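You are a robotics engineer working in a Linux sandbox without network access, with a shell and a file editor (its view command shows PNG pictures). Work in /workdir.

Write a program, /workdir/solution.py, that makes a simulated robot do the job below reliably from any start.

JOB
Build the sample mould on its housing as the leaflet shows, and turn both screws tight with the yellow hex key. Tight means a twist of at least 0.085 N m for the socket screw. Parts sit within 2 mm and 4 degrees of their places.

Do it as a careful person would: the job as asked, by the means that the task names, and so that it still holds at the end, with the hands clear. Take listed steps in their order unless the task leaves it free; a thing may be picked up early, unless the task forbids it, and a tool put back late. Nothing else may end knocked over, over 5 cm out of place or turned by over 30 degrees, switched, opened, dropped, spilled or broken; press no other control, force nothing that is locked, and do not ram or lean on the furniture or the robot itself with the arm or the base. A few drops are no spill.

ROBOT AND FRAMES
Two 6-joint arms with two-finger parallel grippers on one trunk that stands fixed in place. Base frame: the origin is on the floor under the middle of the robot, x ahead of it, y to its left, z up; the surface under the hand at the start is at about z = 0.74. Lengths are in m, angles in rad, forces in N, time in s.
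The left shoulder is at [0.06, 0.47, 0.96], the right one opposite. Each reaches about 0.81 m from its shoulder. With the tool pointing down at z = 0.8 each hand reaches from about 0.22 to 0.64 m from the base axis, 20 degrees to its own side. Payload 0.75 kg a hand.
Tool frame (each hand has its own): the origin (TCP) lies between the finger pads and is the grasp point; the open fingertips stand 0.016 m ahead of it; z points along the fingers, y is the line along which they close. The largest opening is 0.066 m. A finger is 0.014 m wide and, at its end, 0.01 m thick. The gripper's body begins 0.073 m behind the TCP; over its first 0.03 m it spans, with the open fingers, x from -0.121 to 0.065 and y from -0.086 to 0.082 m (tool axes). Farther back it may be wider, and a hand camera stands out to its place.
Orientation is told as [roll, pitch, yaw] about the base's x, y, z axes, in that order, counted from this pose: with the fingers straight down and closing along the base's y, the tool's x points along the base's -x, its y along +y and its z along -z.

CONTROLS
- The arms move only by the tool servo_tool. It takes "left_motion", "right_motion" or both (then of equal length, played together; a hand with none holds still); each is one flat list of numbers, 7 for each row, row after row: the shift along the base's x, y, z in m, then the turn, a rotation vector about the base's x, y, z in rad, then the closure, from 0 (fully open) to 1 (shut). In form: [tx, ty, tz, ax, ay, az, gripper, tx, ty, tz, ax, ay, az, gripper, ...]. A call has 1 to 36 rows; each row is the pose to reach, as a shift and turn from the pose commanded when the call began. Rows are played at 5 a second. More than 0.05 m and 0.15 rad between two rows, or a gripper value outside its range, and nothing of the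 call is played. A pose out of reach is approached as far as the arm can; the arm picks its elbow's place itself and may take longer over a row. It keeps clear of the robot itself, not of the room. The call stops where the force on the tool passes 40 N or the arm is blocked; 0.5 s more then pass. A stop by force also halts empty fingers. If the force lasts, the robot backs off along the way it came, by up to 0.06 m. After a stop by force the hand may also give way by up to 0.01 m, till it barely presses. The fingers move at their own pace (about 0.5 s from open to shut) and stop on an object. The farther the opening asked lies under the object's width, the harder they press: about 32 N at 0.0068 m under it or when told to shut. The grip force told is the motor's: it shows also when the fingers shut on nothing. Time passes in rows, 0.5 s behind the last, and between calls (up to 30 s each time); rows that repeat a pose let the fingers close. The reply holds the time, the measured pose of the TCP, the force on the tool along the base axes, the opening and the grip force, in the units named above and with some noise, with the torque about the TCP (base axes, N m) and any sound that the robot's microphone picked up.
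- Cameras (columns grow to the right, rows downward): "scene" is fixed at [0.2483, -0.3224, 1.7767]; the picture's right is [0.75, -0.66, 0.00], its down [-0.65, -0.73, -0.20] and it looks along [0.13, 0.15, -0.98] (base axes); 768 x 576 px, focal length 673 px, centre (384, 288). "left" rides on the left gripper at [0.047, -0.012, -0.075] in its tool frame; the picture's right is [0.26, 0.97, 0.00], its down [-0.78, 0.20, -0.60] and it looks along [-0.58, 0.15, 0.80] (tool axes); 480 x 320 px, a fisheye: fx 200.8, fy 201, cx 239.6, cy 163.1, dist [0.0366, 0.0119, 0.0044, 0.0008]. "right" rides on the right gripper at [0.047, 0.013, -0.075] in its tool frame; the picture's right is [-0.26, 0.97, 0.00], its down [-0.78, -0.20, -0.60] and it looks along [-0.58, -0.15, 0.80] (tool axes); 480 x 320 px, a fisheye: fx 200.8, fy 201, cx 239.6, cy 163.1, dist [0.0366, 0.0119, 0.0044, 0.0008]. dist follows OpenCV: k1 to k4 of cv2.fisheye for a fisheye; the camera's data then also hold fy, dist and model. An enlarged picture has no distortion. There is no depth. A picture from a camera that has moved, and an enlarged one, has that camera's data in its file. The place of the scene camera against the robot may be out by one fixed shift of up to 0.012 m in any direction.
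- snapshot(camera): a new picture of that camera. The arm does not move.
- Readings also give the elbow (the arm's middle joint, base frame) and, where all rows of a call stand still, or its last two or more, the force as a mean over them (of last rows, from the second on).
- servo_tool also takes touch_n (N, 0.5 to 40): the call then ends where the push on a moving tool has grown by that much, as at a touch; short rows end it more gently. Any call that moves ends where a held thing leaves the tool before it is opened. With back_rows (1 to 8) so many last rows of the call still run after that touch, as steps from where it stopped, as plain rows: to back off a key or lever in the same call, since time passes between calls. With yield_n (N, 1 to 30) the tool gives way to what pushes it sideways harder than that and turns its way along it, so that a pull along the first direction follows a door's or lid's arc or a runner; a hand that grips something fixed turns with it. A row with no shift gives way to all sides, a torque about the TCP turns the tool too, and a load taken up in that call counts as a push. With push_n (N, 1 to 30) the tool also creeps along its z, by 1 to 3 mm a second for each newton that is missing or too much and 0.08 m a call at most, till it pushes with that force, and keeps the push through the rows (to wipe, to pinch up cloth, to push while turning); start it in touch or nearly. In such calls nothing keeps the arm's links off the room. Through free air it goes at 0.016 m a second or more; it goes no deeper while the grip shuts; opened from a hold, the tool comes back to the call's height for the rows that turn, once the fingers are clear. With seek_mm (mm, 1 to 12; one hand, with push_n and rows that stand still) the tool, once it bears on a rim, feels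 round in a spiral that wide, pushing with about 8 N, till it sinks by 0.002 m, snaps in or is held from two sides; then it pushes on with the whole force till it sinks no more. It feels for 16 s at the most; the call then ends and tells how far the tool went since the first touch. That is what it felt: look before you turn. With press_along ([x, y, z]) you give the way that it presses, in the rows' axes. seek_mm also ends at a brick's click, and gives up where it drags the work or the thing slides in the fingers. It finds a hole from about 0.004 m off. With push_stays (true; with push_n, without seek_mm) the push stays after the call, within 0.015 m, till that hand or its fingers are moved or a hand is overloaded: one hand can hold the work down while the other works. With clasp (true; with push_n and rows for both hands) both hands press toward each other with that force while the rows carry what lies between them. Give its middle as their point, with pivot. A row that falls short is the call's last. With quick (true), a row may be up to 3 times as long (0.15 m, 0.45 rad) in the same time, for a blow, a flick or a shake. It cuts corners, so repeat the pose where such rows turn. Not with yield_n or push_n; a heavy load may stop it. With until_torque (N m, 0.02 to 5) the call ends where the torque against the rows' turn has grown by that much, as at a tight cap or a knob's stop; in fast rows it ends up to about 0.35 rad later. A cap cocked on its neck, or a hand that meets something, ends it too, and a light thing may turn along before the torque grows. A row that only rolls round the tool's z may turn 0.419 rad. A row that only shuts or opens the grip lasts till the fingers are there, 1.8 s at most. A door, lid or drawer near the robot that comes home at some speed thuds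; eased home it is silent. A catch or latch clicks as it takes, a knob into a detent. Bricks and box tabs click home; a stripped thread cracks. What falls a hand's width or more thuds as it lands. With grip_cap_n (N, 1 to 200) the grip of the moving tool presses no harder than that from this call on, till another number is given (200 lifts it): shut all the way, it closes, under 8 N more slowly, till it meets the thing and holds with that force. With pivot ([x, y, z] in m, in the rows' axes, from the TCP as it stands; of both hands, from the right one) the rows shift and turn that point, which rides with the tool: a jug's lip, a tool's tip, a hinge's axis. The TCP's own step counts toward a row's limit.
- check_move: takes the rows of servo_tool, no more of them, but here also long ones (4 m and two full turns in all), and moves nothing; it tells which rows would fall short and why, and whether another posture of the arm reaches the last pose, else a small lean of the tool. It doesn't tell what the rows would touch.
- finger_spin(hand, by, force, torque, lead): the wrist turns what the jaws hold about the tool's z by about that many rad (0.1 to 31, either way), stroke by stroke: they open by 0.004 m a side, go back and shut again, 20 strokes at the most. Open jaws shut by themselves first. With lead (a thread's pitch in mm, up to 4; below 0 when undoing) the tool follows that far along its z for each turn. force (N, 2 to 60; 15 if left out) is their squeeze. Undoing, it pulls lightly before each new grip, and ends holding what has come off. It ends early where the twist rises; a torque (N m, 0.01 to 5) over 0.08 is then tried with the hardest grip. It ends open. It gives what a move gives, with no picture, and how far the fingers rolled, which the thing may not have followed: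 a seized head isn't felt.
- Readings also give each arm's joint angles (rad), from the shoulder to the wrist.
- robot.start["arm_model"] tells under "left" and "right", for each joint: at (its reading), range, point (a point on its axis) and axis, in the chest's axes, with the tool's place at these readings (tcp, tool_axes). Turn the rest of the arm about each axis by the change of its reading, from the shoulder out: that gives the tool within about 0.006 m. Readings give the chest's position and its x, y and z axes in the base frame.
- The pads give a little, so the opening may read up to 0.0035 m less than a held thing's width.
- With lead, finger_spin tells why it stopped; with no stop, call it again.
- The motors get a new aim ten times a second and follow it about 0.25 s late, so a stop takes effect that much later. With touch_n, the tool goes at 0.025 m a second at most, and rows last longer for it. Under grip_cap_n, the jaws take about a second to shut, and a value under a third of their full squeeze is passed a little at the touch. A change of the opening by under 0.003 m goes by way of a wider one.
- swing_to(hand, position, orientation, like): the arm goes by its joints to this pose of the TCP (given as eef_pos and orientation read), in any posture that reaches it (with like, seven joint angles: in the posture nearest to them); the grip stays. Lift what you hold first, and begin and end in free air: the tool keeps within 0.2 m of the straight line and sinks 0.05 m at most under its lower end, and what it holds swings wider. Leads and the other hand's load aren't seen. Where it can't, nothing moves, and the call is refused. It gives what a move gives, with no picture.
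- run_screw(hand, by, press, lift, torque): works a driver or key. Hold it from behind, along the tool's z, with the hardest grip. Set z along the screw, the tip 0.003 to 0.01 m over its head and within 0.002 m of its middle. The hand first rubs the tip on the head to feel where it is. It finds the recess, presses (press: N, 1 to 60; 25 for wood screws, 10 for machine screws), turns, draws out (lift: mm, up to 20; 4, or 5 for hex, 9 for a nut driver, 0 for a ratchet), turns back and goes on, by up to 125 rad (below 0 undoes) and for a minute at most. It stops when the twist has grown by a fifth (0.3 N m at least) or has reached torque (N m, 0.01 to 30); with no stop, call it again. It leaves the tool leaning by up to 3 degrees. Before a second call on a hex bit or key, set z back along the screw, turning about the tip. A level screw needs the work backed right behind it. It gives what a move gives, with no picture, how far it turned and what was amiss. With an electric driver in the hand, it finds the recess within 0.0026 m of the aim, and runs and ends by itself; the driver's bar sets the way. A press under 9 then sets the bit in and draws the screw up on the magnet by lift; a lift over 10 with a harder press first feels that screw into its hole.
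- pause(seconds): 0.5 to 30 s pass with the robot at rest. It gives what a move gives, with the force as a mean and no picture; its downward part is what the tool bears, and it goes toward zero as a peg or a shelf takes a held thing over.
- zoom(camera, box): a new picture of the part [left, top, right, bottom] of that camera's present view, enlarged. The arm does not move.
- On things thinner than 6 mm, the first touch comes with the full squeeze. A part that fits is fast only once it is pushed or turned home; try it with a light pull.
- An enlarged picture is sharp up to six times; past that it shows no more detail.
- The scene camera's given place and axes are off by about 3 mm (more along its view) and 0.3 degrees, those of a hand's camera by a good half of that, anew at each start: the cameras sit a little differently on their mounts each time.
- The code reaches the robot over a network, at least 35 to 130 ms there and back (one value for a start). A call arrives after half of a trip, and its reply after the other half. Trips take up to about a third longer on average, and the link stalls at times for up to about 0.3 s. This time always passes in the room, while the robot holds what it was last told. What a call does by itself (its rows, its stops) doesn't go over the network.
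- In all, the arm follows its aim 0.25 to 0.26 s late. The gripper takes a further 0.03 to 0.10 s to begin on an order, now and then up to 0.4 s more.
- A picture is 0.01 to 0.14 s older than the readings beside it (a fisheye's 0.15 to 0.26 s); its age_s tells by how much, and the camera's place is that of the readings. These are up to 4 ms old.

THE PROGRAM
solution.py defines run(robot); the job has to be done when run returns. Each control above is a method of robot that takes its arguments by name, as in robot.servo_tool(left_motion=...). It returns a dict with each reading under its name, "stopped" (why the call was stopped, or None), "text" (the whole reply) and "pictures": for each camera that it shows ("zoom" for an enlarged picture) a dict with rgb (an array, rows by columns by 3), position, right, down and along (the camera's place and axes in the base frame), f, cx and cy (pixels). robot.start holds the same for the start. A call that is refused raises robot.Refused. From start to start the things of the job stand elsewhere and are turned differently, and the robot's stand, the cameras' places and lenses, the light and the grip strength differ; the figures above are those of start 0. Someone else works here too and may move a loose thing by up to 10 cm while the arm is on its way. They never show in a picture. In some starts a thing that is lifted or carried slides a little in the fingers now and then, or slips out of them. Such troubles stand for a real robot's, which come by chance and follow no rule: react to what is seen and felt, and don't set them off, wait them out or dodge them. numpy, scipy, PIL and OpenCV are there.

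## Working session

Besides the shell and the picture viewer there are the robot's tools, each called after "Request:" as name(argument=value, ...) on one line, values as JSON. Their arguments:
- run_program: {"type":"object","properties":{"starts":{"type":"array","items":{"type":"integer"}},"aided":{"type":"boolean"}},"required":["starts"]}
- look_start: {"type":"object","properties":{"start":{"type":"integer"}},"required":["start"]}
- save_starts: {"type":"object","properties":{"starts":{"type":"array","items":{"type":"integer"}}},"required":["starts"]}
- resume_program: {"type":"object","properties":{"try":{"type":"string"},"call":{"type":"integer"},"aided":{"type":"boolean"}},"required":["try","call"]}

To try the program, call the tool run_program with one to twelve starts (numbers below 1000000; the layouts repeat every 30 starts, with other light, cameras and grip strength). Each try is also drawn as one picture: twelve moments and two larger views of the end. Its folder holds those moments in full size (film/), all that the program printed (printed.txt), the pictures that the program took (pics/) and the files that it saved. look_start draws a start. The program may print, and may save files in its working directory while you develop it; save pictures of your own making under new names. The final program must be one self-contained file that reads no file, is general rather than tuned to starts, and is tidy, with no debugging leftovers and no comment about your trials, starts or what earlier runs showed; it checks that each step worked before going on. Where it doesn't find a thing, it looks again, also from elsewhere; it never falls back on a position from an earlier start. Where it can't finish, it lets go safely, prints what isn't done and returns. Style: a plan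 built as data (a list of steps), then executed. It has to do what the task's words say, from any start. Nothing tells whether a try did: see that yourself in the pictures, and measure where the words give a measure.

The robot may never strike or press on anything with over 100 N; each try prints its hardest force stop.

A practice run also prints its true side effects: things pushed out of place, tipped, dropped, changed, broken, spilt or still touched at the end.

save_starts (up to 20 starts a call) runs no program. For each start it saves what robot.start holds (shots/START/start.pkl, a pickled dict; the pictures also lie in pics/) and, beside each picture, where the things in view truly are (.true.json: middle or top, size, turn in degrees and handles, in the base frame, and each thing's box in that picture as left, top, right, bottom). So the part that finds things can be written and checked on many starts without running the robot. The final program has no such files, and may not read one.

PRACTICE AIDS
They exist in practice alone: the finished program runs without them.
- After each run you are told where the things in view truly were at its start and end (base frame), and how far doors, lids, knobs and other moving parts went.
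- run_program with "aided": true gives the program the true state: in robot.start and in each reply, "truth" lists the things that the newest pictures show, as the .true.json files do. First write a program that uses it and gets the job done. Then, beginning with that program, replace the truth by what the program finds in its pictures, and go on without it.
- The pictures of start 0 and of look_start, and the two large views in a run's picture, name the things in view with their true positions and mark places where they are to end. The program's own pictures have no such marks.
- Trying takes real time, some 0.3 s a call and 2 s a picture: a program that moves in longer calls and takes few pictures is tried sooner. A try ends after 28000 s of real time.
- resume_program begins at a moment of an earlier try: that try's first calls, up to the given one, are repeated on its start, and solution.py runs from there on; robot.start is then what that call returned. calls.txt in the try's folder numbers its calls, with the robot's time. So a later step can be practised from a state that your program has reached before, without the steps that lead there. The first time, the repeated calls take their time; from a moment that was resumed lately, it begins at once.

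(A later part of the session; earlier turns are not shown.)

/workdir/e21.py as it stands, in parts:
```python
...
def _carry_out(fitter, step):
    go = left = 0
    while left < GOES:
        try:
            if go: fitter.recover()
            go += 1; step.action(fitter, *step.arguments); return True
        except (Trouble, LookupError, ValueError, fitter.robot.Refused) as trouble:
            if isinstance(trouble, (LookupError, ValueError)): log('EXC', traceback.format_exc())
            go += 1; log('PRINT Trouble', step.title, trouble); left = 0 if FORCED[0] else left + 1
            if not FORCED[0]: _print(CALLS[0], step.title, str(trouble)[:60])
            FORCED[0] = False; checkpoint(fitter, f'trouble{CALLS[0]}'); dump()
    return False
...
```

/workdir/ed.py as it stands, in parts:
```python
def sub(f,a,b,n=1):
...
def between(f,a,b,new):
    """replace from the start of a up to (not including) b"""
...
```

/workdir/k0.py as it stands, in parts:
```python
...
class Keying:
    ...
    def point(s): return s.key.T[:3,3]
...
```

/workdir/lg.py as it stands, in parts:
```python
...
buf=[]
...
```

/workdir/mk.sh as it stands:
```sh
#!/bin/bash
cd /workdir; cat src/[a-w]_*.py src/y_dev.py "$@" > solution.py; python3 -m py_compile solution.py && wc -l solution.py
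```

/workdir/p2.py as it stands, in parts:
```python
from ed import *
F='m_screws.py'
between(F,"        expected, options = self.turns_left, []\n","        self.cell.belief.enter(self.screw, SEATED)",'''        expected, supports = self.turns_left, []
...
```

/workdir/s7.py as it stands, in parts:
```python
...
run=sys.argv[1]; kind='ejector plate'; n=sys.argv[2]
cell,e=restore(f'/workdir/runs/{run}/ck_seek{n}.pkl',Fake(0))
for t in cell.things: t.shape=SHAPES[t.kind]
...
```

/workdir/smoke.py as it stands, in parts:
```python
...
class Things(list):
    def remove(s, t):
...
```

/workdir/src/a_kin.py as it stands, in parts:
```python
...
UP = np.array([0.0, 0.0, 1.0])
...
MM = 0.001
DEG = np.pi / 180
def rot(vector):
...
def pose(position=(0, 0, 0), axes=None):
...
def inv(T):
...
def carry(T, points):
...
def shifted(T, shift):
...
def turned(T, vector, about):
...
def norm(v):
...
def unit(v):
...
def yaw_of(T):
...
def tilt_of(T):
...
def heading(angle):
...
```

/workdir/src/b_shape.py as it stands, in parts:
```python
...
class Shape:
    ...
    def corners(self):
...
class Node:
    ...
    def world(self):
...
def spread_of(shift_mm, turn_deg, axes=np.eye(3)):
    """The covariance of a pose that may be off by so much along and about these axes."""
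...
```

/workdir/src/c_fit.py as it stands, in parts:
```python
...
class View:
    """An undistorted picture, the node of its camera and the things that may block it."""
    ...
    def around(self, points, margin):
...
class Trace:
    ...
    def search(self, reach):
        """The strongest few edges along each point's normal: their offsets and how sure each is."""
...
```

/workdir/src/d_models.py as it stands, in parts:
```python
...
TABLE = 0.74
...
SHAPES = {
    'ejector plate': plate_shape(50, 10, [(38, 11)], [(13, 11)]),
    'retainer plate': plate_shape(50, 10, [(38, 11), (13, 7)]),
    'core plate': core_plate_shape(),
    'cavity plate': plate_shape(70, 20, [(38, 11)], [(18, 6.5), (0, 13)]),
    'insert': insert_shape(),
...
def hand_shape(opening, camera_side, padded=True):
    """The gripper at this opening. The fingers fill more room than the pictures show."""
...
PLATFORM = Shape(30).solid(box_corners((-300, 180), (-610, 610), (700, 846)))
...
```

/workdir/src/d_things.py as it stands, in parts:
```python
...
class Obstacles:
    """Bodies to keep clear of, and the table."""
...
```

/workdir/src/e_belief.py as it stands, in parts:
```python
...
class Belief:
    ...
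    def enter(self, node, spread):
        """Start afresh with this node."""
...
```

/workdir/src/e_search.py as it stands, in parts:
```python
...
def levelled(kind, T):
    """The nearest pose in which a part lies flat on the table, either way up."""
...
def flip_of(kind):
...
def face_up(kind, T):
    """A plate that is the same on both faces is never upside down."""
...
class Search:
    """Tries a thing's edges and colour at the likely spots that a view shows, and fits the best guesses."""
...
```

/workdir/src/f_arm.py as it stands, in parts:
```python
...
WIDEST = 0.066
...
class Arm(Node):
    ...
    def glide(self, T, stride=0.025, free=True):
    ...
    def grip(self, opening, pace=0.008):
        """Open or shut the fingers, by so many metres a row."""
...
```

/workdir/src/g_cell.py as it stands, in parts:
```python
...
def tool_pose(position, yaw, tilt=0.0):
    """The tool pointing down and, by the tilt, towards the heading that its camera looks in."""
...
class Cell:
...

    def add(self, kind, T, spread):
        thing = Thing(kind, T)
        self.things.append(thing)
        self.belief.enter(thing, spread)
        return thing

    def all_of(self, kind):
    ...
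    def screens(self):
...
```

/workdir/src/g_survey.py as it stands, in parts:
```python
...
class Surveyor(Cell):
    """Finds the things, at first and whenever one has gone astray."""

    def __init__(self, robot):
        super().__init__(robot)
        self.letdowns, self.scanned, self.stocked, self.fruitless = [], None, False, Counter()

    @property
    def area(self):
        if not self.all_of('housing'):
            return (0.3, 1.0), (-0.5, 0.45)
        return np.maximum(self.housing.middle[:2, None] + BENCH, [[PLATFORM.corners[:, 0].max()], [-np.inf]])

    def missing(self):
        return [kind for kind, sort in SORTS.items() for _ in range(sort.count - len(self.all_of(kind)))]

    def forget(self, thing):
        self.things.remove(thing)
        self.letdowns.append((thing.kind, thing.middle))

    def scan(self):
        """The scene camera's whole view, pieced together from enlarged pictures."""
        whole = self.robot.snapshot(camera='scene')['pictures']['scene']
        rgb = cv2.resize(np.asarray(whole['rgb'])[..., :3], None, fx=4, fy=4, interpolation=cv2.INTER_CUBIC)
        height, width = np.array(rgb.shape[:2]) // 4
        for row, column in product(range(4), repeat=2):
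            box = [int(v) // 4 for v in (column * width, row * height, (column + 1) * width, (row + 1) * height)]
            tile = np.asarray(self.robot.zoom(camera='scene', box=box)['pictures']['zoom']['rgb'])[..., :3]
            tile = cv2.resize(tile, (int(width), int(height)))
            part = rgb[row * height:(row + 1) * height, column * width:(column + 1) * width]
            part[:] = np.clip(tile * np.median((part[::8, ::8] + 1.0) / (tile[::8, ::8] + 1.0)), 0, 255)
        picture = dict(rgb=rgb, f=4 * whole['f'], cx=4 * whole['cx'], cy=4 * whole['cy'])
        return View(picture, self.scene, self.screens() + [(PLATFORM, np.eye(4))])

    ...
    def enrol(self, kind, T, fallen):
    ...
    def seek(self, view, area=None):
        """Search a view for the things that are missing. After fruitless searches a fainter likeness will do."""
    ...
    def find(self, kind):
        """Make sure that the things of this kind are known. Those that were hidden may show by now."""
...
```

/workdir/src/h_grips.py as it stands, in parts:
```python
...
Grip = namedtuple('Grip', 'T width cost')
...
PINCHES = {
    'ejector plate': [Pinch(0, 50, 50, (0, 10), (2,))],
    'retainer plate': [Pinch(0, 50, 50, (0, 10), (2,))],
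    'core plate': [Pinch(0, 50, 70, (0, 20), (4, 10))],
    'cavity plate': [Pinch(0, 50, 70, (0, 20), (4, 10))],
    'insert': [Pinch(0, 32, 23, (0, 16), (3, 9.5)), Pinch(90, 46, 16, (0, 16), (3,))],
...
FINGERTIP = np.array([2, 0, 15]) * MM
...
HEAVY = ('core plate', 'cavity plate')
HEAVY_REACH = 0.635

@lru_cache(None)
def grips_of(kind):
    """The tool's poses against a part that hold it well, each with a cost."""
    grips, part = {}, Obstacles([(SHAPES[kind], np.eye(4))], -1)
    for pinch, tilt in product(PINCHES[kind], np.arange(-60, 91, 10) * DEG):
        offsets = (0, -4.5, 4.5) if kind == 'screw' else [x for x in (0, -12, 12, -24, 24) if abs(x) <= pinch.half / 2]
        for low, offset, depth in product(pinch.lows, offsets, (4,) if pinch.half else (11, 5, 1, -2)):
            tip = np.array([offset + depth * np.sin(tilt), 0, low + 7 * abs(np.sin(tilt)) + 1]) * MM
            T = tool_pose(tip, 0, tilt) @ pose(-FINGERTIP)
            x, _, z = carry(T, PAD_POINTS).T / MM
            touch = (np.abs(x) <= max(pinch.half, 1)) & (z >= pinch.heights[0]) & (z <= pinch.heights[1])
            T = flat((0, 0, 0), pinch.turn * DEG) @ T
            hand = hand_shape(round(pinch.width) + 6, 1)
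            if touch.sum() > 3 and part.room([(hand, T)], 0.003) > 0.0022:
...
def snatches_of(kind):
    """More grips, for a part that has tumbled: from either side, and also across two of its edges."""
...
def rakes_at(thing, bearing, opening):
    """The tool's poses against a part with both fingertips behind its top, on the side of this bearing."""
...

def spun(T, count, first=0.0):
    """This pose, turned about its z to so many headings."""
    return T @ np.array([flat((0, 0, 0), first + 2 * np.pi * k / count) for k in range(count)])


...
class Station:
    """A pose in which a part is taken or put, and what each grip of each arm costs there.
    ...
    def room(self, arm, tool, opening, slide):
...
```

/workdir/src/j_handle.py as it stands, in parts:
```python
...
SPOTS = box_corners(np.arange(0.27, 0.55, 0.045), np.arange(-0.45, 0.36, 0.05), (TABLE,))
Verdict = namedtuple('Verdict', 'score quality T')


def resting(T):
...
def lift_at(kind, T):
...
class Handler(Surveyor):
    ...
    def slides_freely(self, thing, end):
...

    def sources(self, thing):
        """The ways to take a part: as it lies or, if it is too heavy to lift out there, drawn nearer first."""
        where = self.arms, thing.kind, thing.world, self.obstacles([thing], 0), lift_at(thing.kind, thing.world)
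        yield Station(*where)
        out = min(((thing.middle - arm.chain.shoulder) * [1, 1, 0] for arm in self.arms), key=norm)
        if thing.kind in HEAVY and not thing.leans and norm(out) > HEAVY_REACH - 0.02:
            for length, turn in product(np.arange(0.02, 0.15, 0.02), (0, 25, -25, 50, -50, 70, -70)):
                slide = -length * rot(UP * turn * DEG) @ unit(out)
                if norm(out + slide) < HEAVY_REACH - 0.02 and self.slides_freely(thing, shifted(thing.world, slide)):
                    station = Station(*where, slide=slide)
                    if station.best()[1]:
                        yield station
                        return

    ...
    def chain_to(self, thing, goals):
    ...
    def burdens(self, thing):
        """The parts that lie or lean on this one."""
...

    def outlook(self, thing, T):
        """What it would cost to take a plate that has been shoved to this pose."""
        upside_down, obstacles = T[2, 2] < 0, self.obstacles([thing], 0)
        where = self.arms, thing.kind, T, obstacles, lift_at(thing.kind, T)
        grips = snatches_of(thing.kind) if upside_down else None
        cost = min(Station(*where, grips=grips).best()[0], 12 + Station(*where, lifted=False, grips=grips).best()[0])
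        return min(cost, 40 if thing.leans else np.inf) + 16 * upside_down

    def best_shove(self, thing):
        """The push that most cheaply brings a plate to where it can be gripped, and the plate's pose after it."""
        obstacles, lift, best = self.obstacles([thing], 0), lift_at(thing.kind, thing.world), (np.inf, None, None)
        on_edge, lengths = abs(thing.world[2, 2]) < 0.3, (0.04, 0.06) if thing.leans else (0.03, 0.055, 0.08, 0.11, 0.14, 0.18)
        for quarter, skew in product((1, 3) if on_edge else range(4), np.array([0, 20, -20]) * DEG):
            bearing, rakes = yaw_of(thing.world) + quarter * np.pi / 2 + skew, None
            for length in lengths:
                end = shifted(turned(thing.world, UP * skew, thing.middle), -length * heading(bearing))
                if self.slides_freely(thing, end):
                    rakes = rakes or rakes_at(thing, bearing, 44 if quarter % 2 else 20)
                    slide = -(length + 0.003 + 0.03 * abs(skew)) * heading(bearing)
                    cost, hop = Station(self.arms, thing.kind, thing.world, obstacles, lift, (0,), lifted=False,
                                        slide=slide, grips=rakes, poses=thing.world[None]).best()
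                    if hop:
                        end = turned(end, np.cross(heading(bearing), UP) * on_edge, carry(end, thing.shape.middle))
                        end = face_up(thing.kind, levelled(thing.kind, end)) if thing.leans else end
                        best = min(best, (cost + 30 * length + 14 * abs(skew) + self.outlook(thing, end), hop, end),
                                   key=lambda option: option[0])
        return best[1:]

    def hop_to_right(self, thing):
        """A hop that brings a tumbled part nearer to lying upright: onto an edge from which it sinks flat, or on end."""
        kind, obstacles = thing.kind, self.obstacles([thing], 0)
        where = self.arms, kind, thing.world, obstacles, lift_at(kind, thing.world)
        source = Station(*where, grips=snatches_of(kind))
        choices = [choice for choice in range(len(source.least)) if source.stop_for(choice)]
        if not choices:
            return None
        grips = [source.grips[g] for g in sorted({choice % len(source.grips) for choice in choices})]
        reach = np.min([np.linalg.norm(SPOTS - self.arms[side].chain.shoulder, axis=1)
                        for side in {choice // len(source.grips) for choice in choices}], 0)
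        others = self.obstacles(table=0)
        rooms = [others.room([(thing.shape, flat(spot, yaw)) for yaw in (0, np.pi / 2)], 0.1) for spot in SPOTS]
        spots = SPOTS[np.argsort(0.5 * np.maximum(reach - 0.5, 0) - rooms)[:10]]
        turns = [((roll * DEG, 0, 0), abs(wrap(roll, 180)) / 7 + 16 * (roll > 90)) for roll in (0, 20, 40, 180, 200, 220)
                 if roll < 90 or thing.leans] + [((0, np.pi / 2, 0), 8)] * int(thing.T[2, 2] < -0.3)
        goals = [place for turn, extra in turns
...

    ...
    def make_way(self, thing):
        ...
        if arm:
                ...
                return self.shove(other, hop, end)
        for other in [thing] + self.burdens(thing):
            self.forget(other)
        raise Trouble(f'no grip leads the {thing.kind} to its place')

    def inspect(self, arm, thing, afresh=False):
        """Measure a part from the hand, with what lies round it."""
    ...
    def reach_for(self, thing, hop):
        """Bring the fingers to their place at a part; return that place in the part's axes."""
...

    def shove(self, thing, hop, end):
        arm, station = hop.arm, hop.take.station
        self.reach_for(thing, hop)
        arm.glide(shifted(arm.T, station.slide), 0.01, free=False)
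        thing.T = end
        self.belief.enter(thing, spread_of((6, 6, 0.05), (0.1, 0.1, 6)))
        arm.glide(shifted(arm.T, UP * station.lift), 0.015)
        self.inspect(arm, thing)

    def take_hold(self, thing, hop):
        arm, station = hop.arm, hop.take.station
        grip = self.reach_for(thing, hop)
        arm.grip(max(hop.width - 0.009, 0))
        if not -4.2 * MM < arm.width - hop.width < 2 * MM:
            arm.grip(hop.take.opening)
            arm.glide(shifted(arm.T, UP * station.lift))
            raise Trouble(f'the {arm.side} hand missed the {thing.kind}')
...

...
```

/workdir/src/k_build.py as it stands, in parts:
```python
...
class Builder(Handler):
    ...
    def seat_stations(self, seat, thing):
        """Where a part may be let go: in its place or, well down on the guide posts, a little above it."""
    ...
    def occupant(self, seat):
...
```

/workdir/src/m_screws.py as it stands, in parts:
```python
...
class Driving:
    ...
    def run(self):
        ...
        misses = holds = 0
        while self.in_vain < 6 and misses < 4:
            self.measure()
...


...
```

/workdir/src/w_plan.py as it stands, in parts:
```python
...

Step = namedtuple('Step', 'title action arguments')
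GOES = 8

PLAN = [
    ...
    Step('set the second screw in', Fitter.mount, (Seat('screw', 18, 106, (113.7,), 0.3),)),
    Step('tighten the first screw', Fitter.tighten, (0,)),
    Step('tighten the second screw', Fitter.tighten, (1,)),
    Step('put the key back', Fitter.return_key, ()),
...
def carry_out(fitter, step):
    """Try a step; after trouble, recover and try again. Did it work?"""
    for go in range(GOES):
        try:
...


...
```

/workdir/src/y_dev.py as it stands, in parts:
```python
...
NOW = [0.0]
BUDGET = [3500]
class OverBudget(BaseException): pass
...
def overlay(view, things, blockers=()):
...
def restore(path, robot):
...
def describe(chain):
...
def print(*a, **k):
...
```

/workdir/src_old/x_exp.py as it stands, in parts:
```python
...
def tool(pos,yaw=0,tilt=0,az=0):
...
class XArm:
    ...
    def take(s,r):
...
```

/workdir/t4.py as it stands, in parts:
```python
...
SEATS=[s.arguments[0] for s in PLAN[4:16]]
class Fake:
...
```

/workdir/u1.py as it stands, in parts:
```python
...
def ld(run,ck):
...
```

```bash
cd /workdir; export OMP_NUM_THREADS=1; timeout 500 python3 u16.py; python3 lg.py 033_start26 2>/dev/null | grep -n "chain\|Trouble\|#####\|seek" | sed -n 28,70p | cut -c1-220
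```

```text
core plate [0.6389 0.1075 0.7501] 20.60970481357452 [0.683, 0.818] [0.0601 0.4699 0.9601]
cpu 3.220176523
left 1.125140250558768 slide [ 0.0435  0.0005 -0.    ] tool [0.5489 0.1066 0.7706] [ 0.5     0.0053 -0.866 ] [ 0.0106 -0.9999  0.    ] open 0.02 end [0.6689 0.1078 0.7401] 0.6097048135745208 21.086920212508957
direct inf inf
21 0 ['finf/inf', 'finf/17', 'finf/9', 'finf/5', 'finf/4', 'finf/3']
41 20 ['finf/inf', 'finf/33', 'finf/23', 'finf/18', 'finf/16', 'finf/2']
1 -20 ['finf/6', 'finf/1', 'finf/1', 'finf/0', 'finf/0', 'finf/0']
111 0 ['f4/inf', 'f4/inf', 'f4/inf', 'f4/inf', 'f4/inf', '-4/inf']
131 20 ['f2/inf', 'f2/inf', 'f2/inf', 'f2/inf', 'f2/inf', '-2/inf']
91 -20 ['finf/21', 'finf/inf', 'finf/inf', 'finf/inf', 'finf/inf', '-inf/25']
-159 0 ['f13/inf', 'f13/inf', 'f13/inf', '-13/inf', '-13/inf', '-13/inf']
-139 20 ['f18/inf', 'f18/inf', 'f18/inf', 'f18/inf', '-18/inf', '-18/inf']
-179 -20 ['f1/21', 'f1/inf', 'f1/inf', '-1/inf', '-1/inf', '-1/inf']
-69 0 ['finf/22', 'finf/4', 'finf/2', 'finf/1', 'finf/0', '-inf/0']
-49 20 ['finf/inf', 'finf/inf', 'finf/6', 'finf/2', 'finf/0', '-inf/0']
-89 -20 ['finf/15', 'finf/6', 'finf/2', 'finf/1', 'finf/1', '-inf/1']
ejector plate [0.6078 0.0312 0.7452] 4.983108994698746 [0.702, 0.743] [0.06   0.4699 0.96  ]
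cpu 2.234996579999999
left 2.810049801480166 slide [ 0.042  -0.0113 -0.    ] tool [0.5407 0.0492 0.7607] [ 0.4829 -0.1296 -0.866 ] [-0.2591 -0.9658  0.    ] open 0.02 end [0.6367 0.0234 0.7402] -15.016891005301254 18.020875290489275
direct inf inf
5 0 ['finf/inf', 'finf/17', 'finf/6', 'finf/5', 'finf/4', '-inf/5']
25 20 ['finf/inf', '-inf/16', '-inf/15', '-inf/10', '-inf/1', '-inf/0']
-15 -20 ['finf/4', 'finf/3', 'finf/2', 'finf/1', 'finf/1', '-inf/1']
95 0 ['finf/inf', '-inf/inf', '-inf/inf', '-inf/inf', '-inf/inf', '-inf/inf']
115 20 ['f3/inf', '-3/inf', '-3/inf', '-3/inf', '-3/inf', '-3/16']
75 -20 ['finf/inf', '-inf/inf', '-inf/inf', '-inf/inf', '-inf/inf', '-inf/inf']
-175 0 ['f13/inf', 'f13/inf', '-13/inf', '-13/inf', '-13/inf', '-13/inf']
-155 20 ['f14/inf', 'f14/inf', 'f14/inf', '-14/inf', '-14/inf', '-14/inf']
165 -20 ['f3/18', 'f3/inf', '-3/inf', '-3/inf', '-3/inf', '-3/inf']
-85 0 ['finf/14', 'finf/5', 'finf/3', 'finf/inf', '-inf/inf', '-inf/inf']
-65 20 ['finf/inf', 'finf/inf', 'finf/14', '-inf/4', '-inf/5', '-inf/2']
-105 -20 ['finf/6', 'finf/5', 'finf/4', '-inf/inf', '-inf/inf', '-inf/inf']
42:[49 112s] seek screw False [0.41 0.26 0.12] (array([ 0.672, -0.559, 0.743]), -103, 79)
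44:[53 126s] CHECKPOINT seek53 53
45:[53 126s] seek screw False [0.35 0.34 0.32] (array([0.685, 0.155, 0.743]), -116, 91)
47:[57 140s] CHECKPOINT seek57 57
48:[57 140s] seek screw False [0.39 0.29 0.27] (array([ 0.476, -0.415, 0.743]), -152, 80)
50:[60 148s] CHECKPOINT seek60 60
51:[60 148s] seek screw False [0.38 0.23 0.23] (array([ 0.536, -0.206, 0.742]), -85, 87)
53:[63 156s] CHECKPOINT seek63 63
54:[63 156s] seek screw False [0.72 0.55 0.54] (array([0.312, 0.038, 0.74 ]), 0, 0)
56:[63 156s] ##### mount the ejector plate cpu=115
57:[63 156s] chain ejector plate cpu=0.7 right G[-16.0, 0.0, 20.0] [0.45, -0.04] dir[0.5, 0.02, -0.87] op64 -> [0.51, -0.2] dir[0.0, 0.5, -0.87] op57
66:[83 183s] PRINT Trouble mount the ejector plate the ejector plate has left the right hand
69:[104 194s] CHECKPOINT seek104 104
70:[104 194s] seek ejector plate False [1.16 1.16 1.16] (array([ 0.451, -0.045, 0.74 ]), -8, 0)
71:[104 194s] CHECKPOINT seek104 104
72:[104 194s] seek screw False [0.59 0.59 0.58] (array([ 0.333, -0.066, 0.752]), 0, 0)
73:[121 194s] CHECKPOINT seek121 121
74:[121 194s] seek screw False [0.59 0.59 0.58] (array([ 0.333, -0.107, 0.752]), 0, 0)
75:[121 194s] chain ejector plate cpu=0.7 right G[6.0, 0.0, 19.0] [0.45, -0.04] dir[0.34, -0.05, -0.94] op64 -> [0.51, -0.2] dir[0.0, 0.34, -0.94] op57
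99:[189 295s] ##### stand the first ejector pin cpu=150
100:[208 310s] CHECKPOINT seek208 208
101:[208 310s] seek screw False [0.59 0.59 0.58] (array([ 0.333, -0.107, 0.752]), 0, 0)
102:[208 310s] chain pin cpu=1.4 right G[-1.0, 0.0, 31.0] [0.34, 0.01] dir[0.05, 0.16, -0.99] op20 -> [0.51, -0.21] dir[0.0, -0.18, -0.98] op13
103:[208 310s] chain pin cpu=1.0 right G[-1.0, 0.0, 31.0] [0.28, -0.27] dir[-0.17, -0.02, -0.99] op20 -> [0.51, -0.21] dir[0.0, -0.18, -0.98] op13
105:[214 333s] PRINT Trouble stand the first ejector pin the pin is not where it was
107:[233 343s] CHECKPOINT seek233 233
108:[233 343s] seek pin False [0.73 0.6 0.54] (array([ 0.335, -0.029, 0.744]), 0, 0)
109:[233 343s] seek screw False [1.09 1.09 0.93] (array([ 0.282, -0.27 , 0.74 ]), 0, 0)
110:[233 343s] chain pin cpu=2.5 right G[-1.0, 0.0, 51.0] [0.34, 0.01] dir[0.0, 0.17, -0.99] op20 -> [0.51, -0.21] dir[0.05, -0.17, -0.98] op13
111:[233 343s] chain pin cpu=1.5 right G[-1.0, 0.0, 31.0] [0.33, -0.03] dir[-0.04, 0.16, -0.99] op20 -> [0.51, -0.21] dir[0.0, -0.18, -0.98] op13
131:[290 423s] ##### stand the second ejector pin cpu=182
132:[290 423s] chain pin cpu=3.4 right G[3.0, 0.0, 63.0] [0.34, 0.01] dir[0.0, 0.17, -0.99] op20 -> [0.51, -0.18] dir[0.0, 0.17, -0.99] op13
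152:[351 493s] ##### mount the retainer plate cpu=191
153:[351 493s] chain retainer plate cpu=1.9 left G[6.0, 0.0, 19.0] [0.42, 0.18] dir[-0.21, 0.27, -0.94] op64 -> [0.4, -0.0] dir[-0.0, -0.34, -0.94] op64 ; right G[-2.0, 0.0, 20.0] [0.4, -0.0] dir[0.0, 0.34, -0.94] op64 -
171:[395 539s] chain retainer plate cpu=0.6 right G[-2.0, 0.0, 20.0] [0.4, 0.0] dir[0.0, 0.34, -0.94] op64 -> [0.51, -0.2] dir[0.0, 0.34, -0.94] op57
194:[486 635s] ##### mount the first return spring cpu=209
195:[486 635s] chain spring cpu=3.6 right G[4.0, 0.0, 33.0] [0.36, 0.09] dir[0.35, 0.35, -0.87] op34 -> [0.51, -0.24] dir[0.0, 0.5, -0.87] op27
196:[486 635s] chain spring cpu=4.9 right G[2.0, 0.0, 33.0] [0.41, -0.22] dir[0.0, -0.0, -1.0] op34 -> [0.51, -0.24] dir[0.0, -0.0, -1.0] op27
216:[552 708s] ##### mount the second return spring cpu=226
217:[552 708s] chain spring cpu=0.7 right G[7.0, -0.0, 27.0] [0.36, 0.09] dir[0.0, 0.5, -0.87] op34 -> [0.51, -0.16] dir[0.0, 0.5, -0.87] op27
237:[621 784s] ##### mount the core plate cpu=235
238:[621 784s] chain core plate cpu=0.2 none
244:[625 798s] chain core plate cpu=0.2 none
```

```bash
cd /workdir; cat t7.py; cat > p3.py <<'E'
from ed import *
sub('h_grips.py',"def spun(T, count",'''@lru_cache(None)
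def tugs_of(kind, end, skew):
    """Grips at one end of a plate, and askew to it: the plate turns square to the fingers as they shut."""
    pinch, part, tugs = PINCHES[kind][0], Obstacles([(SHAPES[kind], np.eye(4))], -1), []
    for inset, yaw, tilt in product((12, 20, 30), (0, np.pi), np.arange(-60, 61, 10) * DEG):
        tip = np.array([end * (pinch.half - inset), 0, pinch.lows[0] + 7 * abs(np.sin(tilt)) + 1]) * MM
        T = tool_pose(tip, yaw + skew, tilt) @ pose(-FINGERTIP)
        if part.room([(hand_shape(round(WIDEST / MM), 1), T)], 0.003) > 0.0025:
            tugs.append(Grip(T, WIDEST - 8 * MM, 12 / inset))
    return tugs


def spun(T, count''')
F='j_handle.py'
sub(F,"Verdict = namedtuple('Verdict', 'score quality T')\n","Verdict = namedtuple('Verdict', 'score quality T')\nShove = namedtuple('Shove', 'grips spare slide end cost')\n")
between(F,"    def sources(self, thing):\n","        if thing.kind in HEAVY and not thing.leans",'''    def outward(self, point):
        """The level way from the nearer shoulder to this point."""
        return min(((point - arm.chain.shoulder) * [1, 1, 0] for arm in self.arms), key=norm)

    def sources(self, thing):
        """The ways to take a part: as it lies or, if it is too heavy to lift out there, drawn nearer first."""
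        where = self.arms, thing.kind, thing.world, self.obstacles([thing], 0), lift_at(thing.kind, thing.world)
        yield Station(*where)
        out = self.outward(thing.middle)
''')
between(F,"    def outlook(self, thing, T):\n","    def hop_to_right",'''    def outlook(self, thing, T):
        """What it would cost to take a plate that has been shoved to this pose."""
        upside_down, obstacles = T[2, 2] < 0, self.obstacles([thing], 0)
        where = self.arms, thing.kind, T, obstacles, lift_at(thing.kind, T)
        grips = snatches_of(thing.kind) if upside_down else None
        cost = min(Station(*where, grips=grips).best()[0], 12 + Station(*where, lifted=False, grips=grips).best()[0])
        before, after = (norm(self.outward(point)) for point in (thing.middle, carry(T, thing.shape.middle)))
        if thing.leans or before > max(after + 0.02, HEAVY_REACH):
            cost = min(cost, 40 + 100 * max(after - HEAVY_REACH, 0))
        return cost + 16 * upside_down

    def pushes(self, thing):
        """Ways to push a plate with both fingertips. Set askew to a long side, they turn it too."""
        on_edge, lengths = abs(thing.world[2, 2]) < 0.3, (0.04, 0.06) if thing.leans else (0.03, 0.055, 0.08, 0.11, 0.14, 0.18)
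        limit = max(norm(self.outward(thing.middle)) + 0.01, HEAVY_REACH)
        for quarter, skew in list(product((1, 3), np.array([0, 20, -20]) * DEG)) + [(0, 0), (2, 0)] * int(not on_edge):
            bearing = yaw_of(thing.world) + quarter * np.pi / 2 + skew
            rakes = rakes_at(thing, bearing, 44 if quarter % 2 else 20)
            for length in lengths:
                end = shifted(turned(thing.world, UP * skew, thing.middle), -length * heading(bearing))
                middle = carry(end, thing.shape.middle)
                if self.slides_freely(thing, end) and (thing.leans or norm(self.outward(middle)) < limit):
                    end = turned(end, np.cross(heading(bearing), UP) * on_edge, middle)
                    end = face_up(thing.kind, levelled(thing.kind, end)) if thing.leans else end
                    slide = -(length + 0.003 + 0.03 * abs(skew)) * heading(bearing)
                    yield Shove(rakes, 0, slide, end, 30 * length + 14 * abs(skew))

    def tugs(self, thing):
        """Ways to take a flat plate by one end and draw it nearer."""
        half, flipped = PINCHES[thing.kind][0].half * MM, thing.world[2, 2] < 0
        upright = thing.world @ flip_of(thing.kind) if flipped else thing.world
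        for side, skew in product((-1, 1), np.array([0, 10, -10, 20, -20]) * DEG) if not thing.leans else ():
            grips = [tug._replace(T=inv(thing.world) @ upright @ tug.T) for tug in tugs_of(thing.kind, side, skew)]
            pivot = carry(upright, np.array([side * (half - 0.015), 0, 0]))
            for length, turn in product((0.02, 0.05, 0.08), np.array([0, 40, -40]) * DEG) if grips else ():
                slide = -length * rot(UP * turn) @ unit(self.outward(thing.middle))
                end = shifted(turned(thing.world, UP * skew, pivot), slide)
                if self.slides_freely(thing, end):
                    yield Shove(grips, 8, slide, end, 2 + 30 * length + 8 * abs(skew))

    def best_shove(self, thing):
        """The push or tug that most cheaply brings a plate to where it can be gripped, and the plate's pose after it."""
        where = self.arms, thing.kind, thing.world, self.obstacles([thing], 0), lift_at(thing.kind, thing.world)
        best = np.inf, None, None
        for shove in [*self.pushes(thing), *self.tugs(thing)]:
            cost, hop = Station(*where, (shove.spare,), lifted=False, slide=shove.slide, grips=shove.grips,
                                poses=thing.world[None]).best()
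            if cost + shove.cost < best[0]:
                best = min(best, (cost + shove.cost + self.outlook(thing, shove.end), hop, shove.end), key=lambda option: option[0])
        return best[1:]

''')
sub(F,"""        for other in [thing] + self.burdens(thing):
            self.forget(other)
""","""        for other in [thing] + self.burdens(thing):
            self.forget(other, doubted=other.leans or not other.examined)
""")
between(F,"    def shove(self, thing, hop, end):\n","    def take_hold",'''    def shove(self, thing, hop, end):
        arm, station, tugging = hop.arm, hop.take.station, hop.take.opening > hop.width + MM
        self.reach_for(thing, hop)
        try:
            if tugging:
                arm.grip(PINCHES[thing.kind][0].width * MM - 0.009, 0.004)
            arm.glide(shifted(arm.T, station.slide), 0.01, free=False)
        finally:
            if tugging:
                arm.grip(hop.take.opening, 0.004)
        thing.T = end
        self.belief.enter(thing, spread_of((8, 8, 0.05), (0.1, 0.1, 9)))
        arm.glide(shifted(arm.T, UP * station.lift), 0.015)
        self.inspect(arm, thing)

''')
sub('g_survey.py','''    def forget(self, thing):
        self.things.remove(thing)
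        self.letdowns.append((thing.kind, thing.middle))
''','''    def forget(self, thing, doubted=True):
        self.things.remove(thing)
        if doubted:
            self.letdowns.append((thing.kind, thing.middle))
''')
E
python3 p3.py; cat > u16.py <<'E'
from u1 import *
for run,ck,kind in (('033_start26','9','core plate'),('033_start27','3','ejector plate')):
    cell=ld(run,ck); th=cell.all_of(kind)[0]; print(kind,th.middle,yaw_of(th.world)/DEG, [round(norm((th.middle-a.chain.shoulder)[:2]),3) for a in cell.arms])
    for go in range(3):
        t0=time.process_time()
        h,end=cell.best_shove(th); print('cpu',time.process_time()-t0)
        if not h: print('none'); break
        print(h.arm.side,round(h.cost,1),'slide',h.take.station.slide,'tool',h.take.tool[:3,3],h.take.tool[:3,2],h.take.tool[:3,1],'open',h.take.opening,h.width,'end',end[:3,3],yaw_of(end)/DEG, cell.outlook(th,end))
        th.T=end; seat=[s for s in SEATS if s.kind==kind][0]; c=cell.chain_to(th,cell.seat_stations(seat,th)); print(describe(c))
        if c: break
E
OMP_NUM_THREADS=1 python3 u16.py
```

```text
from t4 import *
for n in map(int,sys.argv[1:]):
    cell=Fitter(Fake(n)); from_truth(cell); out=[]
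    if n==16: cell.things=[t for t in cell.things if t.kind!='pin']
    for seat in SEATS:
        th=[t for t in cell.all_of(seat.kind) if t.parent is None]
        if not th: continue
        t0=time.process_time()
        c=cell.chain_to(th[0],cell.seat_stations(seat,th[0])); pre=''
        if not c and 'plate' in seat.kind:
            h,end=cell.best_shove(th[0])
            if h:
                pre=f'shove '; th[0].T=end; c=cell.chain_to(th[0],cell.seat_stations(seat,th[0]))
        out.append(seat.kind[:3]+':'+pre+('NONE' if not c else ''.join(h.arm.side[0] for h in c)+('S' if c[0].take.station.slide.any() else '')+f'{np.arccos(-c[-1].give.tool[2,2])/DEG:.0f}/{c[0].cost:.0f}'+'^'*int(((c[-1].give.station.T[2,3]-TABLE)/MM-seat.z+1)/8)))
        th[0].parent=cell.housing; th[0].T=place_of(seat)
    print(n,np.round(cell.housing.middle[:2],2),' '.join(out),flush=True)
core plate [0.6389 0.1075 0.7501] 20.60970481357452 [0.683, 0.818]
cpu 3.442417568
left 2.6 slide [-0.0678  0.0425  0.    ] tool [0.5744 0.087  0.7615] [ 0.7672  0.0073 -0.6414] [-0.0106  0.9999 -0.0013] open 0.066 0.058 end [0.5746 0.1312 0.7401] 0.6097048135745208 0.8275482905537909
left G[7.0, -0.0, 26.0] [0.57, 0.13] dir[0.5, 0.0, -0.87] op64 -> [0.4, -0.0] dir[-0.0, -0.5, -0.87] op64 ; right G[-2.0, 0.0, 22.0] [0.4, -0.0] dir[0.0, 0.34, -0.94] op64 -> [0.51, -0.2] dir[0.0, 0.34, -0.94] op57
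ejector plate [0.6078 0.0312 0.7452] 4.983108994698746 [0.702, 0.743]
cpu 2.9657094770000008
left 4.8 slide [-0.0624  0.05    0.    ] tool [0.5621 0.03   0.7606] [ 0.619  -0.1679 -0.7673] [ 0.2591  0.9658 -0.0024] open 0.066 0.058 end [0.5443 0.0691 0.7402] -15.016891005301254 1.5296917529894842
left G[-16.0, 0.0, 20.0] [0.54, 0.07] dir[0.48, -0.13, -0.87] op64 -> [0.45, -0.0] dir[-0.0, -0.5, -0.87] op64 ; right G[-16.0, 0.0, 20.0] [0.45, -0.0] dir[0.0, 0.5, -0.87] op64 -> [0.55, -0.16] dir[0.0, 0.5, -0.87] op57
```

```bash
cd /workdir; cat > p4.py <<'E'
from ed import *
sub('g_cell.py','''    def add(self, kind, T, spread):''','''    @property
    def base_shift(self):
        """Where the robot stands in the frame that the cameras have agreed on."""
        return np.mean([arm.errors[6:9] for arm in self.arms], 0)

    def add(self, kind, T, spread):''')
sub('g_cell.py',"[(PLATFORM, np.eye(4))]","[(PLATFORM, pose(self.base_shift))]")
sub('g_survey.py',"[[PLATFORM.corners[:, 0].max()], [-np.inf]]","[[PLATFORM.corners[:, 0].max() + self.base_shift[0]], [-np.inf]]")
sub('g_survey.py',"[(PLATFORM, np.eye(4))]","[(PLATFORM, pose(self.base_shift - [0.012, 0, 0]))]")
E
python3 p4.py; cat > u17.py <<'E'
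from t4 import *
run='033_start54'; kind='screw'; P=np.array([.198,-.451,TABLE]); ims=[]
import re
ns=sorted(int(re.search(r'seek(\d+)',f)[1]) for f in glob.glob(f'runs/{run}/ck_seek*'))
for n in [n for n in ns if 1093<=n<=1161]:
    cell,e=restore(f'/workdir/runs/{run}/ck_seek{n}.pkl',Fake(0))
    if e['area'] is not None: continue
    for t in cell.things: t.shape=SHAPES[t.kind]
    v=View(dict(rgb=e['rgb'],f=e['f'],cx=e['centre'][0]+.5,cy=e['centre'][1]+.5),e['node'],cell.screens()+[(PLATFORM, pose(cell.base_shift - [0.012, 0, 0]))])
    print(n,cell.base_shift,np.round(cell.area,3).tolist(),cell.missing())
    s=Search(v,cell.area)
    o=sorted(s.find(kind,cell.things),key=lambda o:-o[0])
    for w,T in o[:3]: print('  ',round(w,2),np.round(T[:3,3],3),round(tilt_of(T)/DEG))
    t=cell.enrol(kind,o[0][1],False); seat=[s for s in SEATS if s.kind=='screw' and not cell.occupant(s)][0]
    c=cell.chain_to(t,cell.seat_stations(seat,t)); print(describe(c), c and c[0].cost)
    vv=v.around(t.corners,90); ims+=[cv2.resize(overlay(vv,[t],cell.things),(400,400))]
Image.fromarray(np.hstack(ims)).save('v/a.png')
E
OMP_NUM_THREADS=1 python3 u17.py
```

```text
1093 [-0.0025  0.0053  0.0011] [[0.177, 0.764], [-0.715, 0.325]] ['screw']
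   1.01 [ 0.192 -0.447  0.74 ] 0
   0.67 [ 0.711 -0.293  0.742] 80
   0.63 [ 0.192 -0.449  0.76 ] 168
right G[7.0, 0.0, 29.0] [0.19, -0.45] dir[-0.34, -0.0, -0.94] op24 -> [0.44, -0.21] dir[-0.0, 0.34, -0.94] op17 8.995950712763586
```

```bash
cd /workdir; cat > p5.py <<'E'
from ed import *
F='w_plan.py'
sub(F,"Step = namedtuple('Step', 'title action arguments')\nGOES = 8\n","Step = namedtuple('Step', 'title action arguments goes', defaults=((), 8))\n")
sub(F,"Fitter.tighten, (0,))","Fitter.tighten, (0,), 5)")
sub(F,"Fitter.tighten, (1,))","Fitter.tighten, (1,), 5)")
sub(F,", ()),","),",4)
sub(F,"range(GOES)","range(step.goes)")
sub('m_screws.py',"self.in_vain < 6","self.in_vain < 5")
sub('/workdir/e21.py',"left < GOES","left < step.goes")
sub('y_dev.py',"BUDGET = [3500]","BUDGET = [2400]")
E
python3 p5.py; sed -n 1,32p src/w_plan.py; ./mk.sh e21.py; cat smoke.py | head -60; export OMP_NUM_THREADS=1; (python3 smoke.py 1 0 0 | tail -5) & (python3 smoke.py 6 1 0.02 | tail -8); wait
```

```text
# ---------------------------------------------------------------- the plan

Step = namedtuple('Step', 'title action arguments goes', defaults=((), 8))

PLAN = [
    Step('survey the table', Fitter.survey),
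    Step('get to know the left arm', Fitter.calibrate, ('left',)),
    Step('get to know the right arm', Fitter.calibrate, ('right',)),
    Step('find every part', Fitter.take_stock),
    Step('mount the ejector plate', Fitter.mount, (Seat('ejector plate', 0, 16, (104,), 0.8),)),
    Step('stand the first ejector pin', Fitter.mount, (Seat('pin', -13, 20.5, (26,), 0.2),)),
    Step('stand the second ejector pin', Fitter.mount, (Seat('pin', 13, 20.5, (26,), 0.2),)),
    Step('mount the retainer plate', Fitter.mount, (Seat('retainer plate', 0, 26, (104, 91), 0.8),)),
    Step('mount the first return spring', Fitter.mount, (Seat('spring', -38, 36, (104,), 0.8),)),
    Step('mount the second return spring', Fitter.mount, (Seat('spring', 38, 36, (104,), 0.8),)),
    Step('mount the core plate', Fitter.mount, (Seat('core plate', 0, 66, (104, 91), 0.8),)),
    Step('set the core insert in', Fitter.mount, (Seat('insert', 0, 78, (91, 86), 0.3),)),
    Step('mount the cavity plate', Fitter.mount, (Seat('cavity plate', 0, 86, (104, 94), 0.8),)),
    Step('set the sprue bush in', Fitter.mount, (Seat('bush', 0, 94.5, (106,), 0.2),)),
    Step('set the first screw in', Fitter.mount, (Seat('screw', -18, 106, (113.7,), 0.3),)),
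    Step('set the second screw in', Fitter.mount, (Seat('screw', 18, 106, (113.7,), 0.3),)),
    Step('tighten the first screw', Fitter.tighten, (0,), 5),
    Step('tighten the second screw', Fitter.tighten, (1,), 5),
    Step('put the key back', Fitter.return_key),
    Step('take the hands away', Fitter.clear_hands),
]


def carry_out(fitter, step):
    """Try a step; after trouble, recover and try again. Did it work?"""
3150 solution.py
"""Runs the whole plan against a toy robot with made-up perception, only to find exceptions. usage: smoke.py LAYOUT SEED FAILRATE"""
from t4 import *
import t4, sys, builtins; _p = builtins.print; _seek, _scan, _zoom = t4._seek, t4._scan, t4._zoom
n, seed, P = int(sys.argv[1]), int(sys.argv[2]), float(sys.argv[3]); rng = np.random.default_rng(seed)
G = sys.modules['t4'].__dict__; D = Fitter.mount.__globals__
class Refused(Exception): pass
class Toy(Fake):
    def __init__(s, n):
        super().__init__(n); s.Refused = Refused; s.block = {}; s.n = 0; s.tz = 0; s.w = dict(left=WIDEST, right=WIDEST); s.driving = None; s.truth = None
    def reply(s, stopped=None):
        s.n += 1; CALLS[0] = s.n; r = dict(stopped=stopped, text='', pictures={})
        for a in s.cell.arms:
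            T = a.chain.fk(s.q[a.side]); k = a.side
            r.update({k + '_eef_pos': T[:3, 3], k + '_orientation': Rotation.from_matrix(T[:3, :3] @ TOOL_DOWN).as_euler('xyz'), k + '_joint angles': np.insert(s.q[k], 2, 0), k + '_grip_width': s.w[k], k + '_wrist_force': np.zeros(3), k + '_torque': UP * s.tz})
        return r
    def move(s, a, c):
        b = a.band(s.q[a.side]) - a.learnt; s.q[a.side] = np.clip(s.q[a.side], c + b[0], c + b[1])
    def servo_tool(s, **k):
        a = s.cell.arms['right_motion' in k]; m = np.reshape(k[a.side + '_motion'], (-1, 7)); assert np.isfinite(m).all() and len(m) <= 36
        s.move(a, a.command); o = (1 - m[-1, 6]) * WIDEST
        if o > s.block.get(a.side, 0) + .002: s.block[a.side] = 0
        if a.held and a.held.kind != 'key' and len(m) > 6 and rng.random() < P * 3: s.block[a.side] = 0; s.fall(a.held)
        s.w[a.side] = max(o, s.block.get(a.side, 0)); s.tz = 0
        if a.press and s.driving.turns_left < .02: s.tz = 1; return s.reply('torque' if 'until_torque' in k else None)
        return s.reply('force' if rng.random() < P / 10 else None)
    def fall(s, t):
        for _ in range(100):
            at = t.middle * [1, 1, 0] + UP * TABLE + np.r_[rng.normal(size=2) * .06, 0]
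            A = leanings_of(t.kind) if t.kind in BLOCKS else attitudes_of(t.kind); A = A[rng.integers(len(A))] if rng.random() < .5 else np.eye(4)
            T = flat(at, rng.random() * 6) @ A
            if s.cell.obstacles([t], 0).room([(t.shape, T)], .01) > 0.002: break
        t.fell = T
    def swing_to(s, hand, like, **k):
        s.move(s.cell.arms[hand == 'right'], np.delete(like, 2)); return s.reply('force' if rng.random() < P / 20 else None)
    def snapshot(s, camera):
        r = s.reply(); r['pictures']['scene'] = s.start['pictures']['scene']; return r
    def zoom(s, camera, box):
        r = s.reply(); r['pictures']['zoom'] = dict(rgb=np.full((576, 768, 3), 100, np.uint8), f=500, cx=384, cy=288); return r
toy = Toy(n); cell = toy.cell = Fitter(toy); toy.q = {a.side: a.q.copy() for a in cell.arms}; from_truth(cell); GONE = []
def fine(s, *a, **k):
    q = .2 if rng.random() < P else .8 + .1 * rng.random()
    s.seen = dict.fromkeys(s.things, 200); s.support = dict.fromkeys(s.things, 200 * q); s.covariance = s.prior * .5; return s
Fit.run = Fit.fine = fine
_rec = Handler.reconsider
def rec(s, thing, view):
    T = thing.T; _rec(s, thing, view)
    if rng.random() > P: thing.T = T
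Handler.reconsider = rec
class Things(list):
    def remove(s, t):
        super().remove(t)
        if not getattr(t, 'ghost', 0): GONE.append((t.kind, getattr(t, 'fell', t.world)))
cell.things = Things(cell.things)
def find(s, kind, known, fallen=False):
    for k, (kk, T) in enumerate(GONE):
        if kk == kind and rng.random() < .7: GONE.pop(k); return [(1.1, T)]
    return []
Search.find = find
_th = Handler.take_hold
def th(s, thing, hop):
set the second screw in True 980 48s
tighten the first screw True 1300 64s
tighten the second screw True 1562 77s
put the key back True 1595 78s
take the hands away True 1597 78s
set the second screw in True 1136 60s
Trouble at "tighten the first screw": the key is not where it was
tighten the first screw True 1607 77s
Trouble at "tighten the second screw": the key is not seen where it should be
Trouble at "tighten the second screw": the key is not where it was
tighten the second screw True 2038 97s
put the key back True 2071 98s
take the hands away True 2073 98s
```

Request:
save_starts(starts=[20,21,22,23,24,25,26,27,28,29])

```text
shots/20: start.pkl, pics/000_scene.true.json, pics/000_right.true.json, pics/000_left.true.json
shots/21: start.pkl, pics/000_scene.true.json, pics/000_right.true.json, pics/000_left.true.json
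shots/22: start.pkl, pics/000_scene.true.json, pics/000_right.true.json, pics/000_left.true.json
shots/23: start.pkl, pics/000_scene.true.json, pics/000_right.true.json, pics/000_left.true.json
shots/24: start.pkl, pics/000_scene.true.json, pics/000_right.true.json, pics/000_left.true.json
shots/25: start.pkl, pics/000_scene.true.json, pics/000_right.true.json, pics/000_left.true.json
shots/26: start.pkl, pics/000_scene.true.json, pics/000_right.true.json, pics/000_left.true.json
shots/27: start.pkl, pics/000_scene.true.json, pics/000_right.true.json, pics/000_left.true.json
shots/28: start.pkl, pics/000_scene.true.json, pics/000_right.true.json, pics/000_left.true.json
shots/29: start.pkl, pics/000_scene.true.json, pics/000_right.true.json, pics/000_left.true.json
```

```bash
cd /workdir; export OMP_NUM_THREADS=1; (python3 t7.py 0 3 11 13 14 2>&1 | cut -c1-250) & (python3 smoke.py 3 0 0 | tail -3); wait; ls shots
```

```text
0 [ 0.55 -0.15] eje:r20/12^ pin:r30/8 pin:r40/9 ret:shove lr50/20 spr:r40/22 spr:r30/8 cor:r30/8 ins:r30/8 cav:r40/7 bus:r30/8 scr:r40/11 scr:r30/8
3 [ 0.5 -0.2] eje:lr30/14 pin:r10/6 pin:r10/7 ret:lr20/14 spr:lr20/11 spr:r0/6 cor:rS50/13 ins:r0/8 cav:r10/5 bus:r10/8 scr:r10/7 scr:r10/7
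11 [ 0.55 -0.1 ] eje:lr30/20 pin:r50/10 pin:r50/9 ret:shove lr40/18 spr:r40/11 spr:r30/10 cor:lr50/15 ins:r40/10 cav:r40/13 bus:r20/13 scr:r40/11 scr:r30/8
13 [ 0.5  -0.15] eje:lr30/15 pin:r20/7 pin:r50/8 ret:lr30/14 spr:lr30/12 spr:r20/9 cor:rS40/24 ins:r20/7 cav:r20/6 bus:r10/11 scr:r10/9 scr:r10/8
14 [ 0.6 -0.1] eje:lr50/45^^^ pin:r60/12 pin:r50/10 ret:rr50/35^^ spr:lr40/31^^^ spr:lr40/20^ cor:lr40/32 ins:r50/18 cav:r50/15 bus:r60/11 scr:r40/14 scr:r40/9
tighten the second screw True 1432 103s
put the key back True 1465 103s
take the hands away True 1467 103s
0
1
10
11
12
13
14
15
16
17
18
19
2
20
21
22
23
24
25
26
27
28
29
3
4
5
6
7
8
9
```

```bash
cd /workdir; export OMP_NUM_THREADS=1; sed -i "s/pre=f'shove '; th\[0\].T=end/pre=('tug' if h.take.opening>h.width+MM else 'push')+f'{norm(h.take.station.slide)*100:.0f}cm{(yaw_of(end)-yaw_of(th[0].world))\/DEG:.0f} '; th[0].T=end/" t7.py; (for n in 0 11 20 21 22 23; do python3 t7.py $n 2>&1 | tail -1| cut -c1-250; done) > /tmp/a.txt & (for n in 24 25 26 27 28 29; do python3 t7.py $n 2>&1 | tail -1 | cut -c1-250; done); wait; cat /tmp/a.txt
```

```text
24 [ 0.45 -0.2 ] eje:lr30/17 pin:r10/6 pin:r10/7 ret:r20/7 spr:r0/6 spr:r20/6 cor:lr10/12 ins:r10/7 cav:r0/5 bus:r20/7 scr:r20/9
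25 [ 0.45 -0.2 ] eje:lr10/14^ pin:r10/6 pin:r10/7 ret:lr10/13 spr:r40/13 spr:r20/6 cor:push8cm0 lr10/11 ins:r0/8 cav:r0/5 bus:r20/7 scr:r10/7
26 [ 0.5 -0.2] eje:r20/9^ pin:r10/6 pin:r10/7 ret:lr20/14 spr:r20/6 spr:r30/9 cor:tug5cm-20 lr20/14 ins:r10/8 cav:r10/5 bus:r20/7 scr:r10/7 scr:r10/7
27 [ 0.55 -0.15] eje:tug8cm340 lr30/18 pin:r30/8 pin:r40/9 ret:lr30/16 spr:r30/13 spr:lr30/14 cor:lr40/14 ins:rr30/18 cav:r40/7 bus:r30/8 scr:r40/11 scr:r30/8
28 [ 0.45 -0.2 ] eje:r0/8 pin:r10/6 pin:r10/7 ret:r10/7 spr:lr10/11 spr:r20/6 cor:lr10/12 ins:r20/7 cav:r0/5 bus:r10/8 scr:r0/8 scr:r20/9
29 [ 0.5  -0.15] eje:lr30/18 pin:r20/7 pin:r50/8 ret:lr20/15 spr:lr30/12 spr:r0/6 cor:lr20/25 ins:NONE cav:r20/6 bus:r20/7 scr:r10/9 scr:r10/8
0 [ 0.55 -0.15] eje:r20/12^ pin:r30/8 pin:r40/9 ret:tug5cm10 lr50/20 spr:r40/22 spr:r30/8 cor:r30/8 ins:r30/8 cav:r40/7 bus:r30/8 scr:r40/11 scr:r30/8
11 [ 0.55 -0.1 ] eje:lr30/20 pin:r50/10 pin:r50/9 ret:push11cm0 lr40/18 spr:r40/11 spr:r30/10 cor:lr50/15 ins:r40/10 cav:r40/13 bus:r20/13 scr:r40/11 scr:r30/8
20 [ 0.5  -0.25] eje:r10/8 pin:r10/5 pin:r10/7 ret:r30/12 spr:r10/6 spr:r30/8 cor:rS50/19 ins:r10/22 cav:r20/6 bus:r10/8 scr:r10/7 scr:r10/8
21 [ 0.45 -0.05] eje:l50/13^ pin:r30/9 pin:r50/8 ret:l50/9 spr:r30/7 spr:l40/15 cor:l50/9 ins:r20/8 cav:r20/6 bus:r20/9 scr:l30/9 scr:r30/8
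22 [ 0.4 -0.2] eje:lr30/18 pin:r10/6 pin:r10/7 ret:r10/13 spr:r10/6 spr:r10/6 cor:lr20/12 ins:r20/7 cav:r10/5 bus:r20/7 scr:r10/7 scr:r10/7
23 [ 0.45 -0.25] eje:r0/8 pin:r10/5 pin:r10/7 ret:lr20/31 spr:r20/6 spr:r40/11 cor:lr10/15 ins:r20/8 cav:r20/6 bus:r20/7 scr:r20/9 scr:r10/7
```

```bash
cd /workdir; free -m; ps aux --sort=-rss | head -5 | cut -c1-150; df -h . | tail -1; ./mk.sh e21.py; ls runs | cut -d_ -f1 | uniq -c | tail -8 | tr '\n' ' '
```

```text
               total        used        free      shared  buff/cache   available
Mem:            3987         375        3297          13         560        3612
Swap:              0           0           0
USER       PID %CPU %MEM    VSZ   RSS TTY      STAT START   TIME COMMAND
root         1  0.6  0.3  69572 14044 ?        S<Ll Dec21   5:01 /process_api --firecracker-init --addr 0.0.0.0:2024 --max-ws-buffer-size 32768 --bloc
agent     9528  0.0  0.1   7112  4188 ?        R    04:51   0:00 ps aux --sort=-rss
agent      874  0.0  0.0   6056  3520 ?        Ss   Dec21   0:01 bash /dev/fd/3
/dev/vda        252G   12G   71G  14% /
3150 solution.py
      1 025       4 026      11 027       4 028       8 029       8 031       8 032       9 033 
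```

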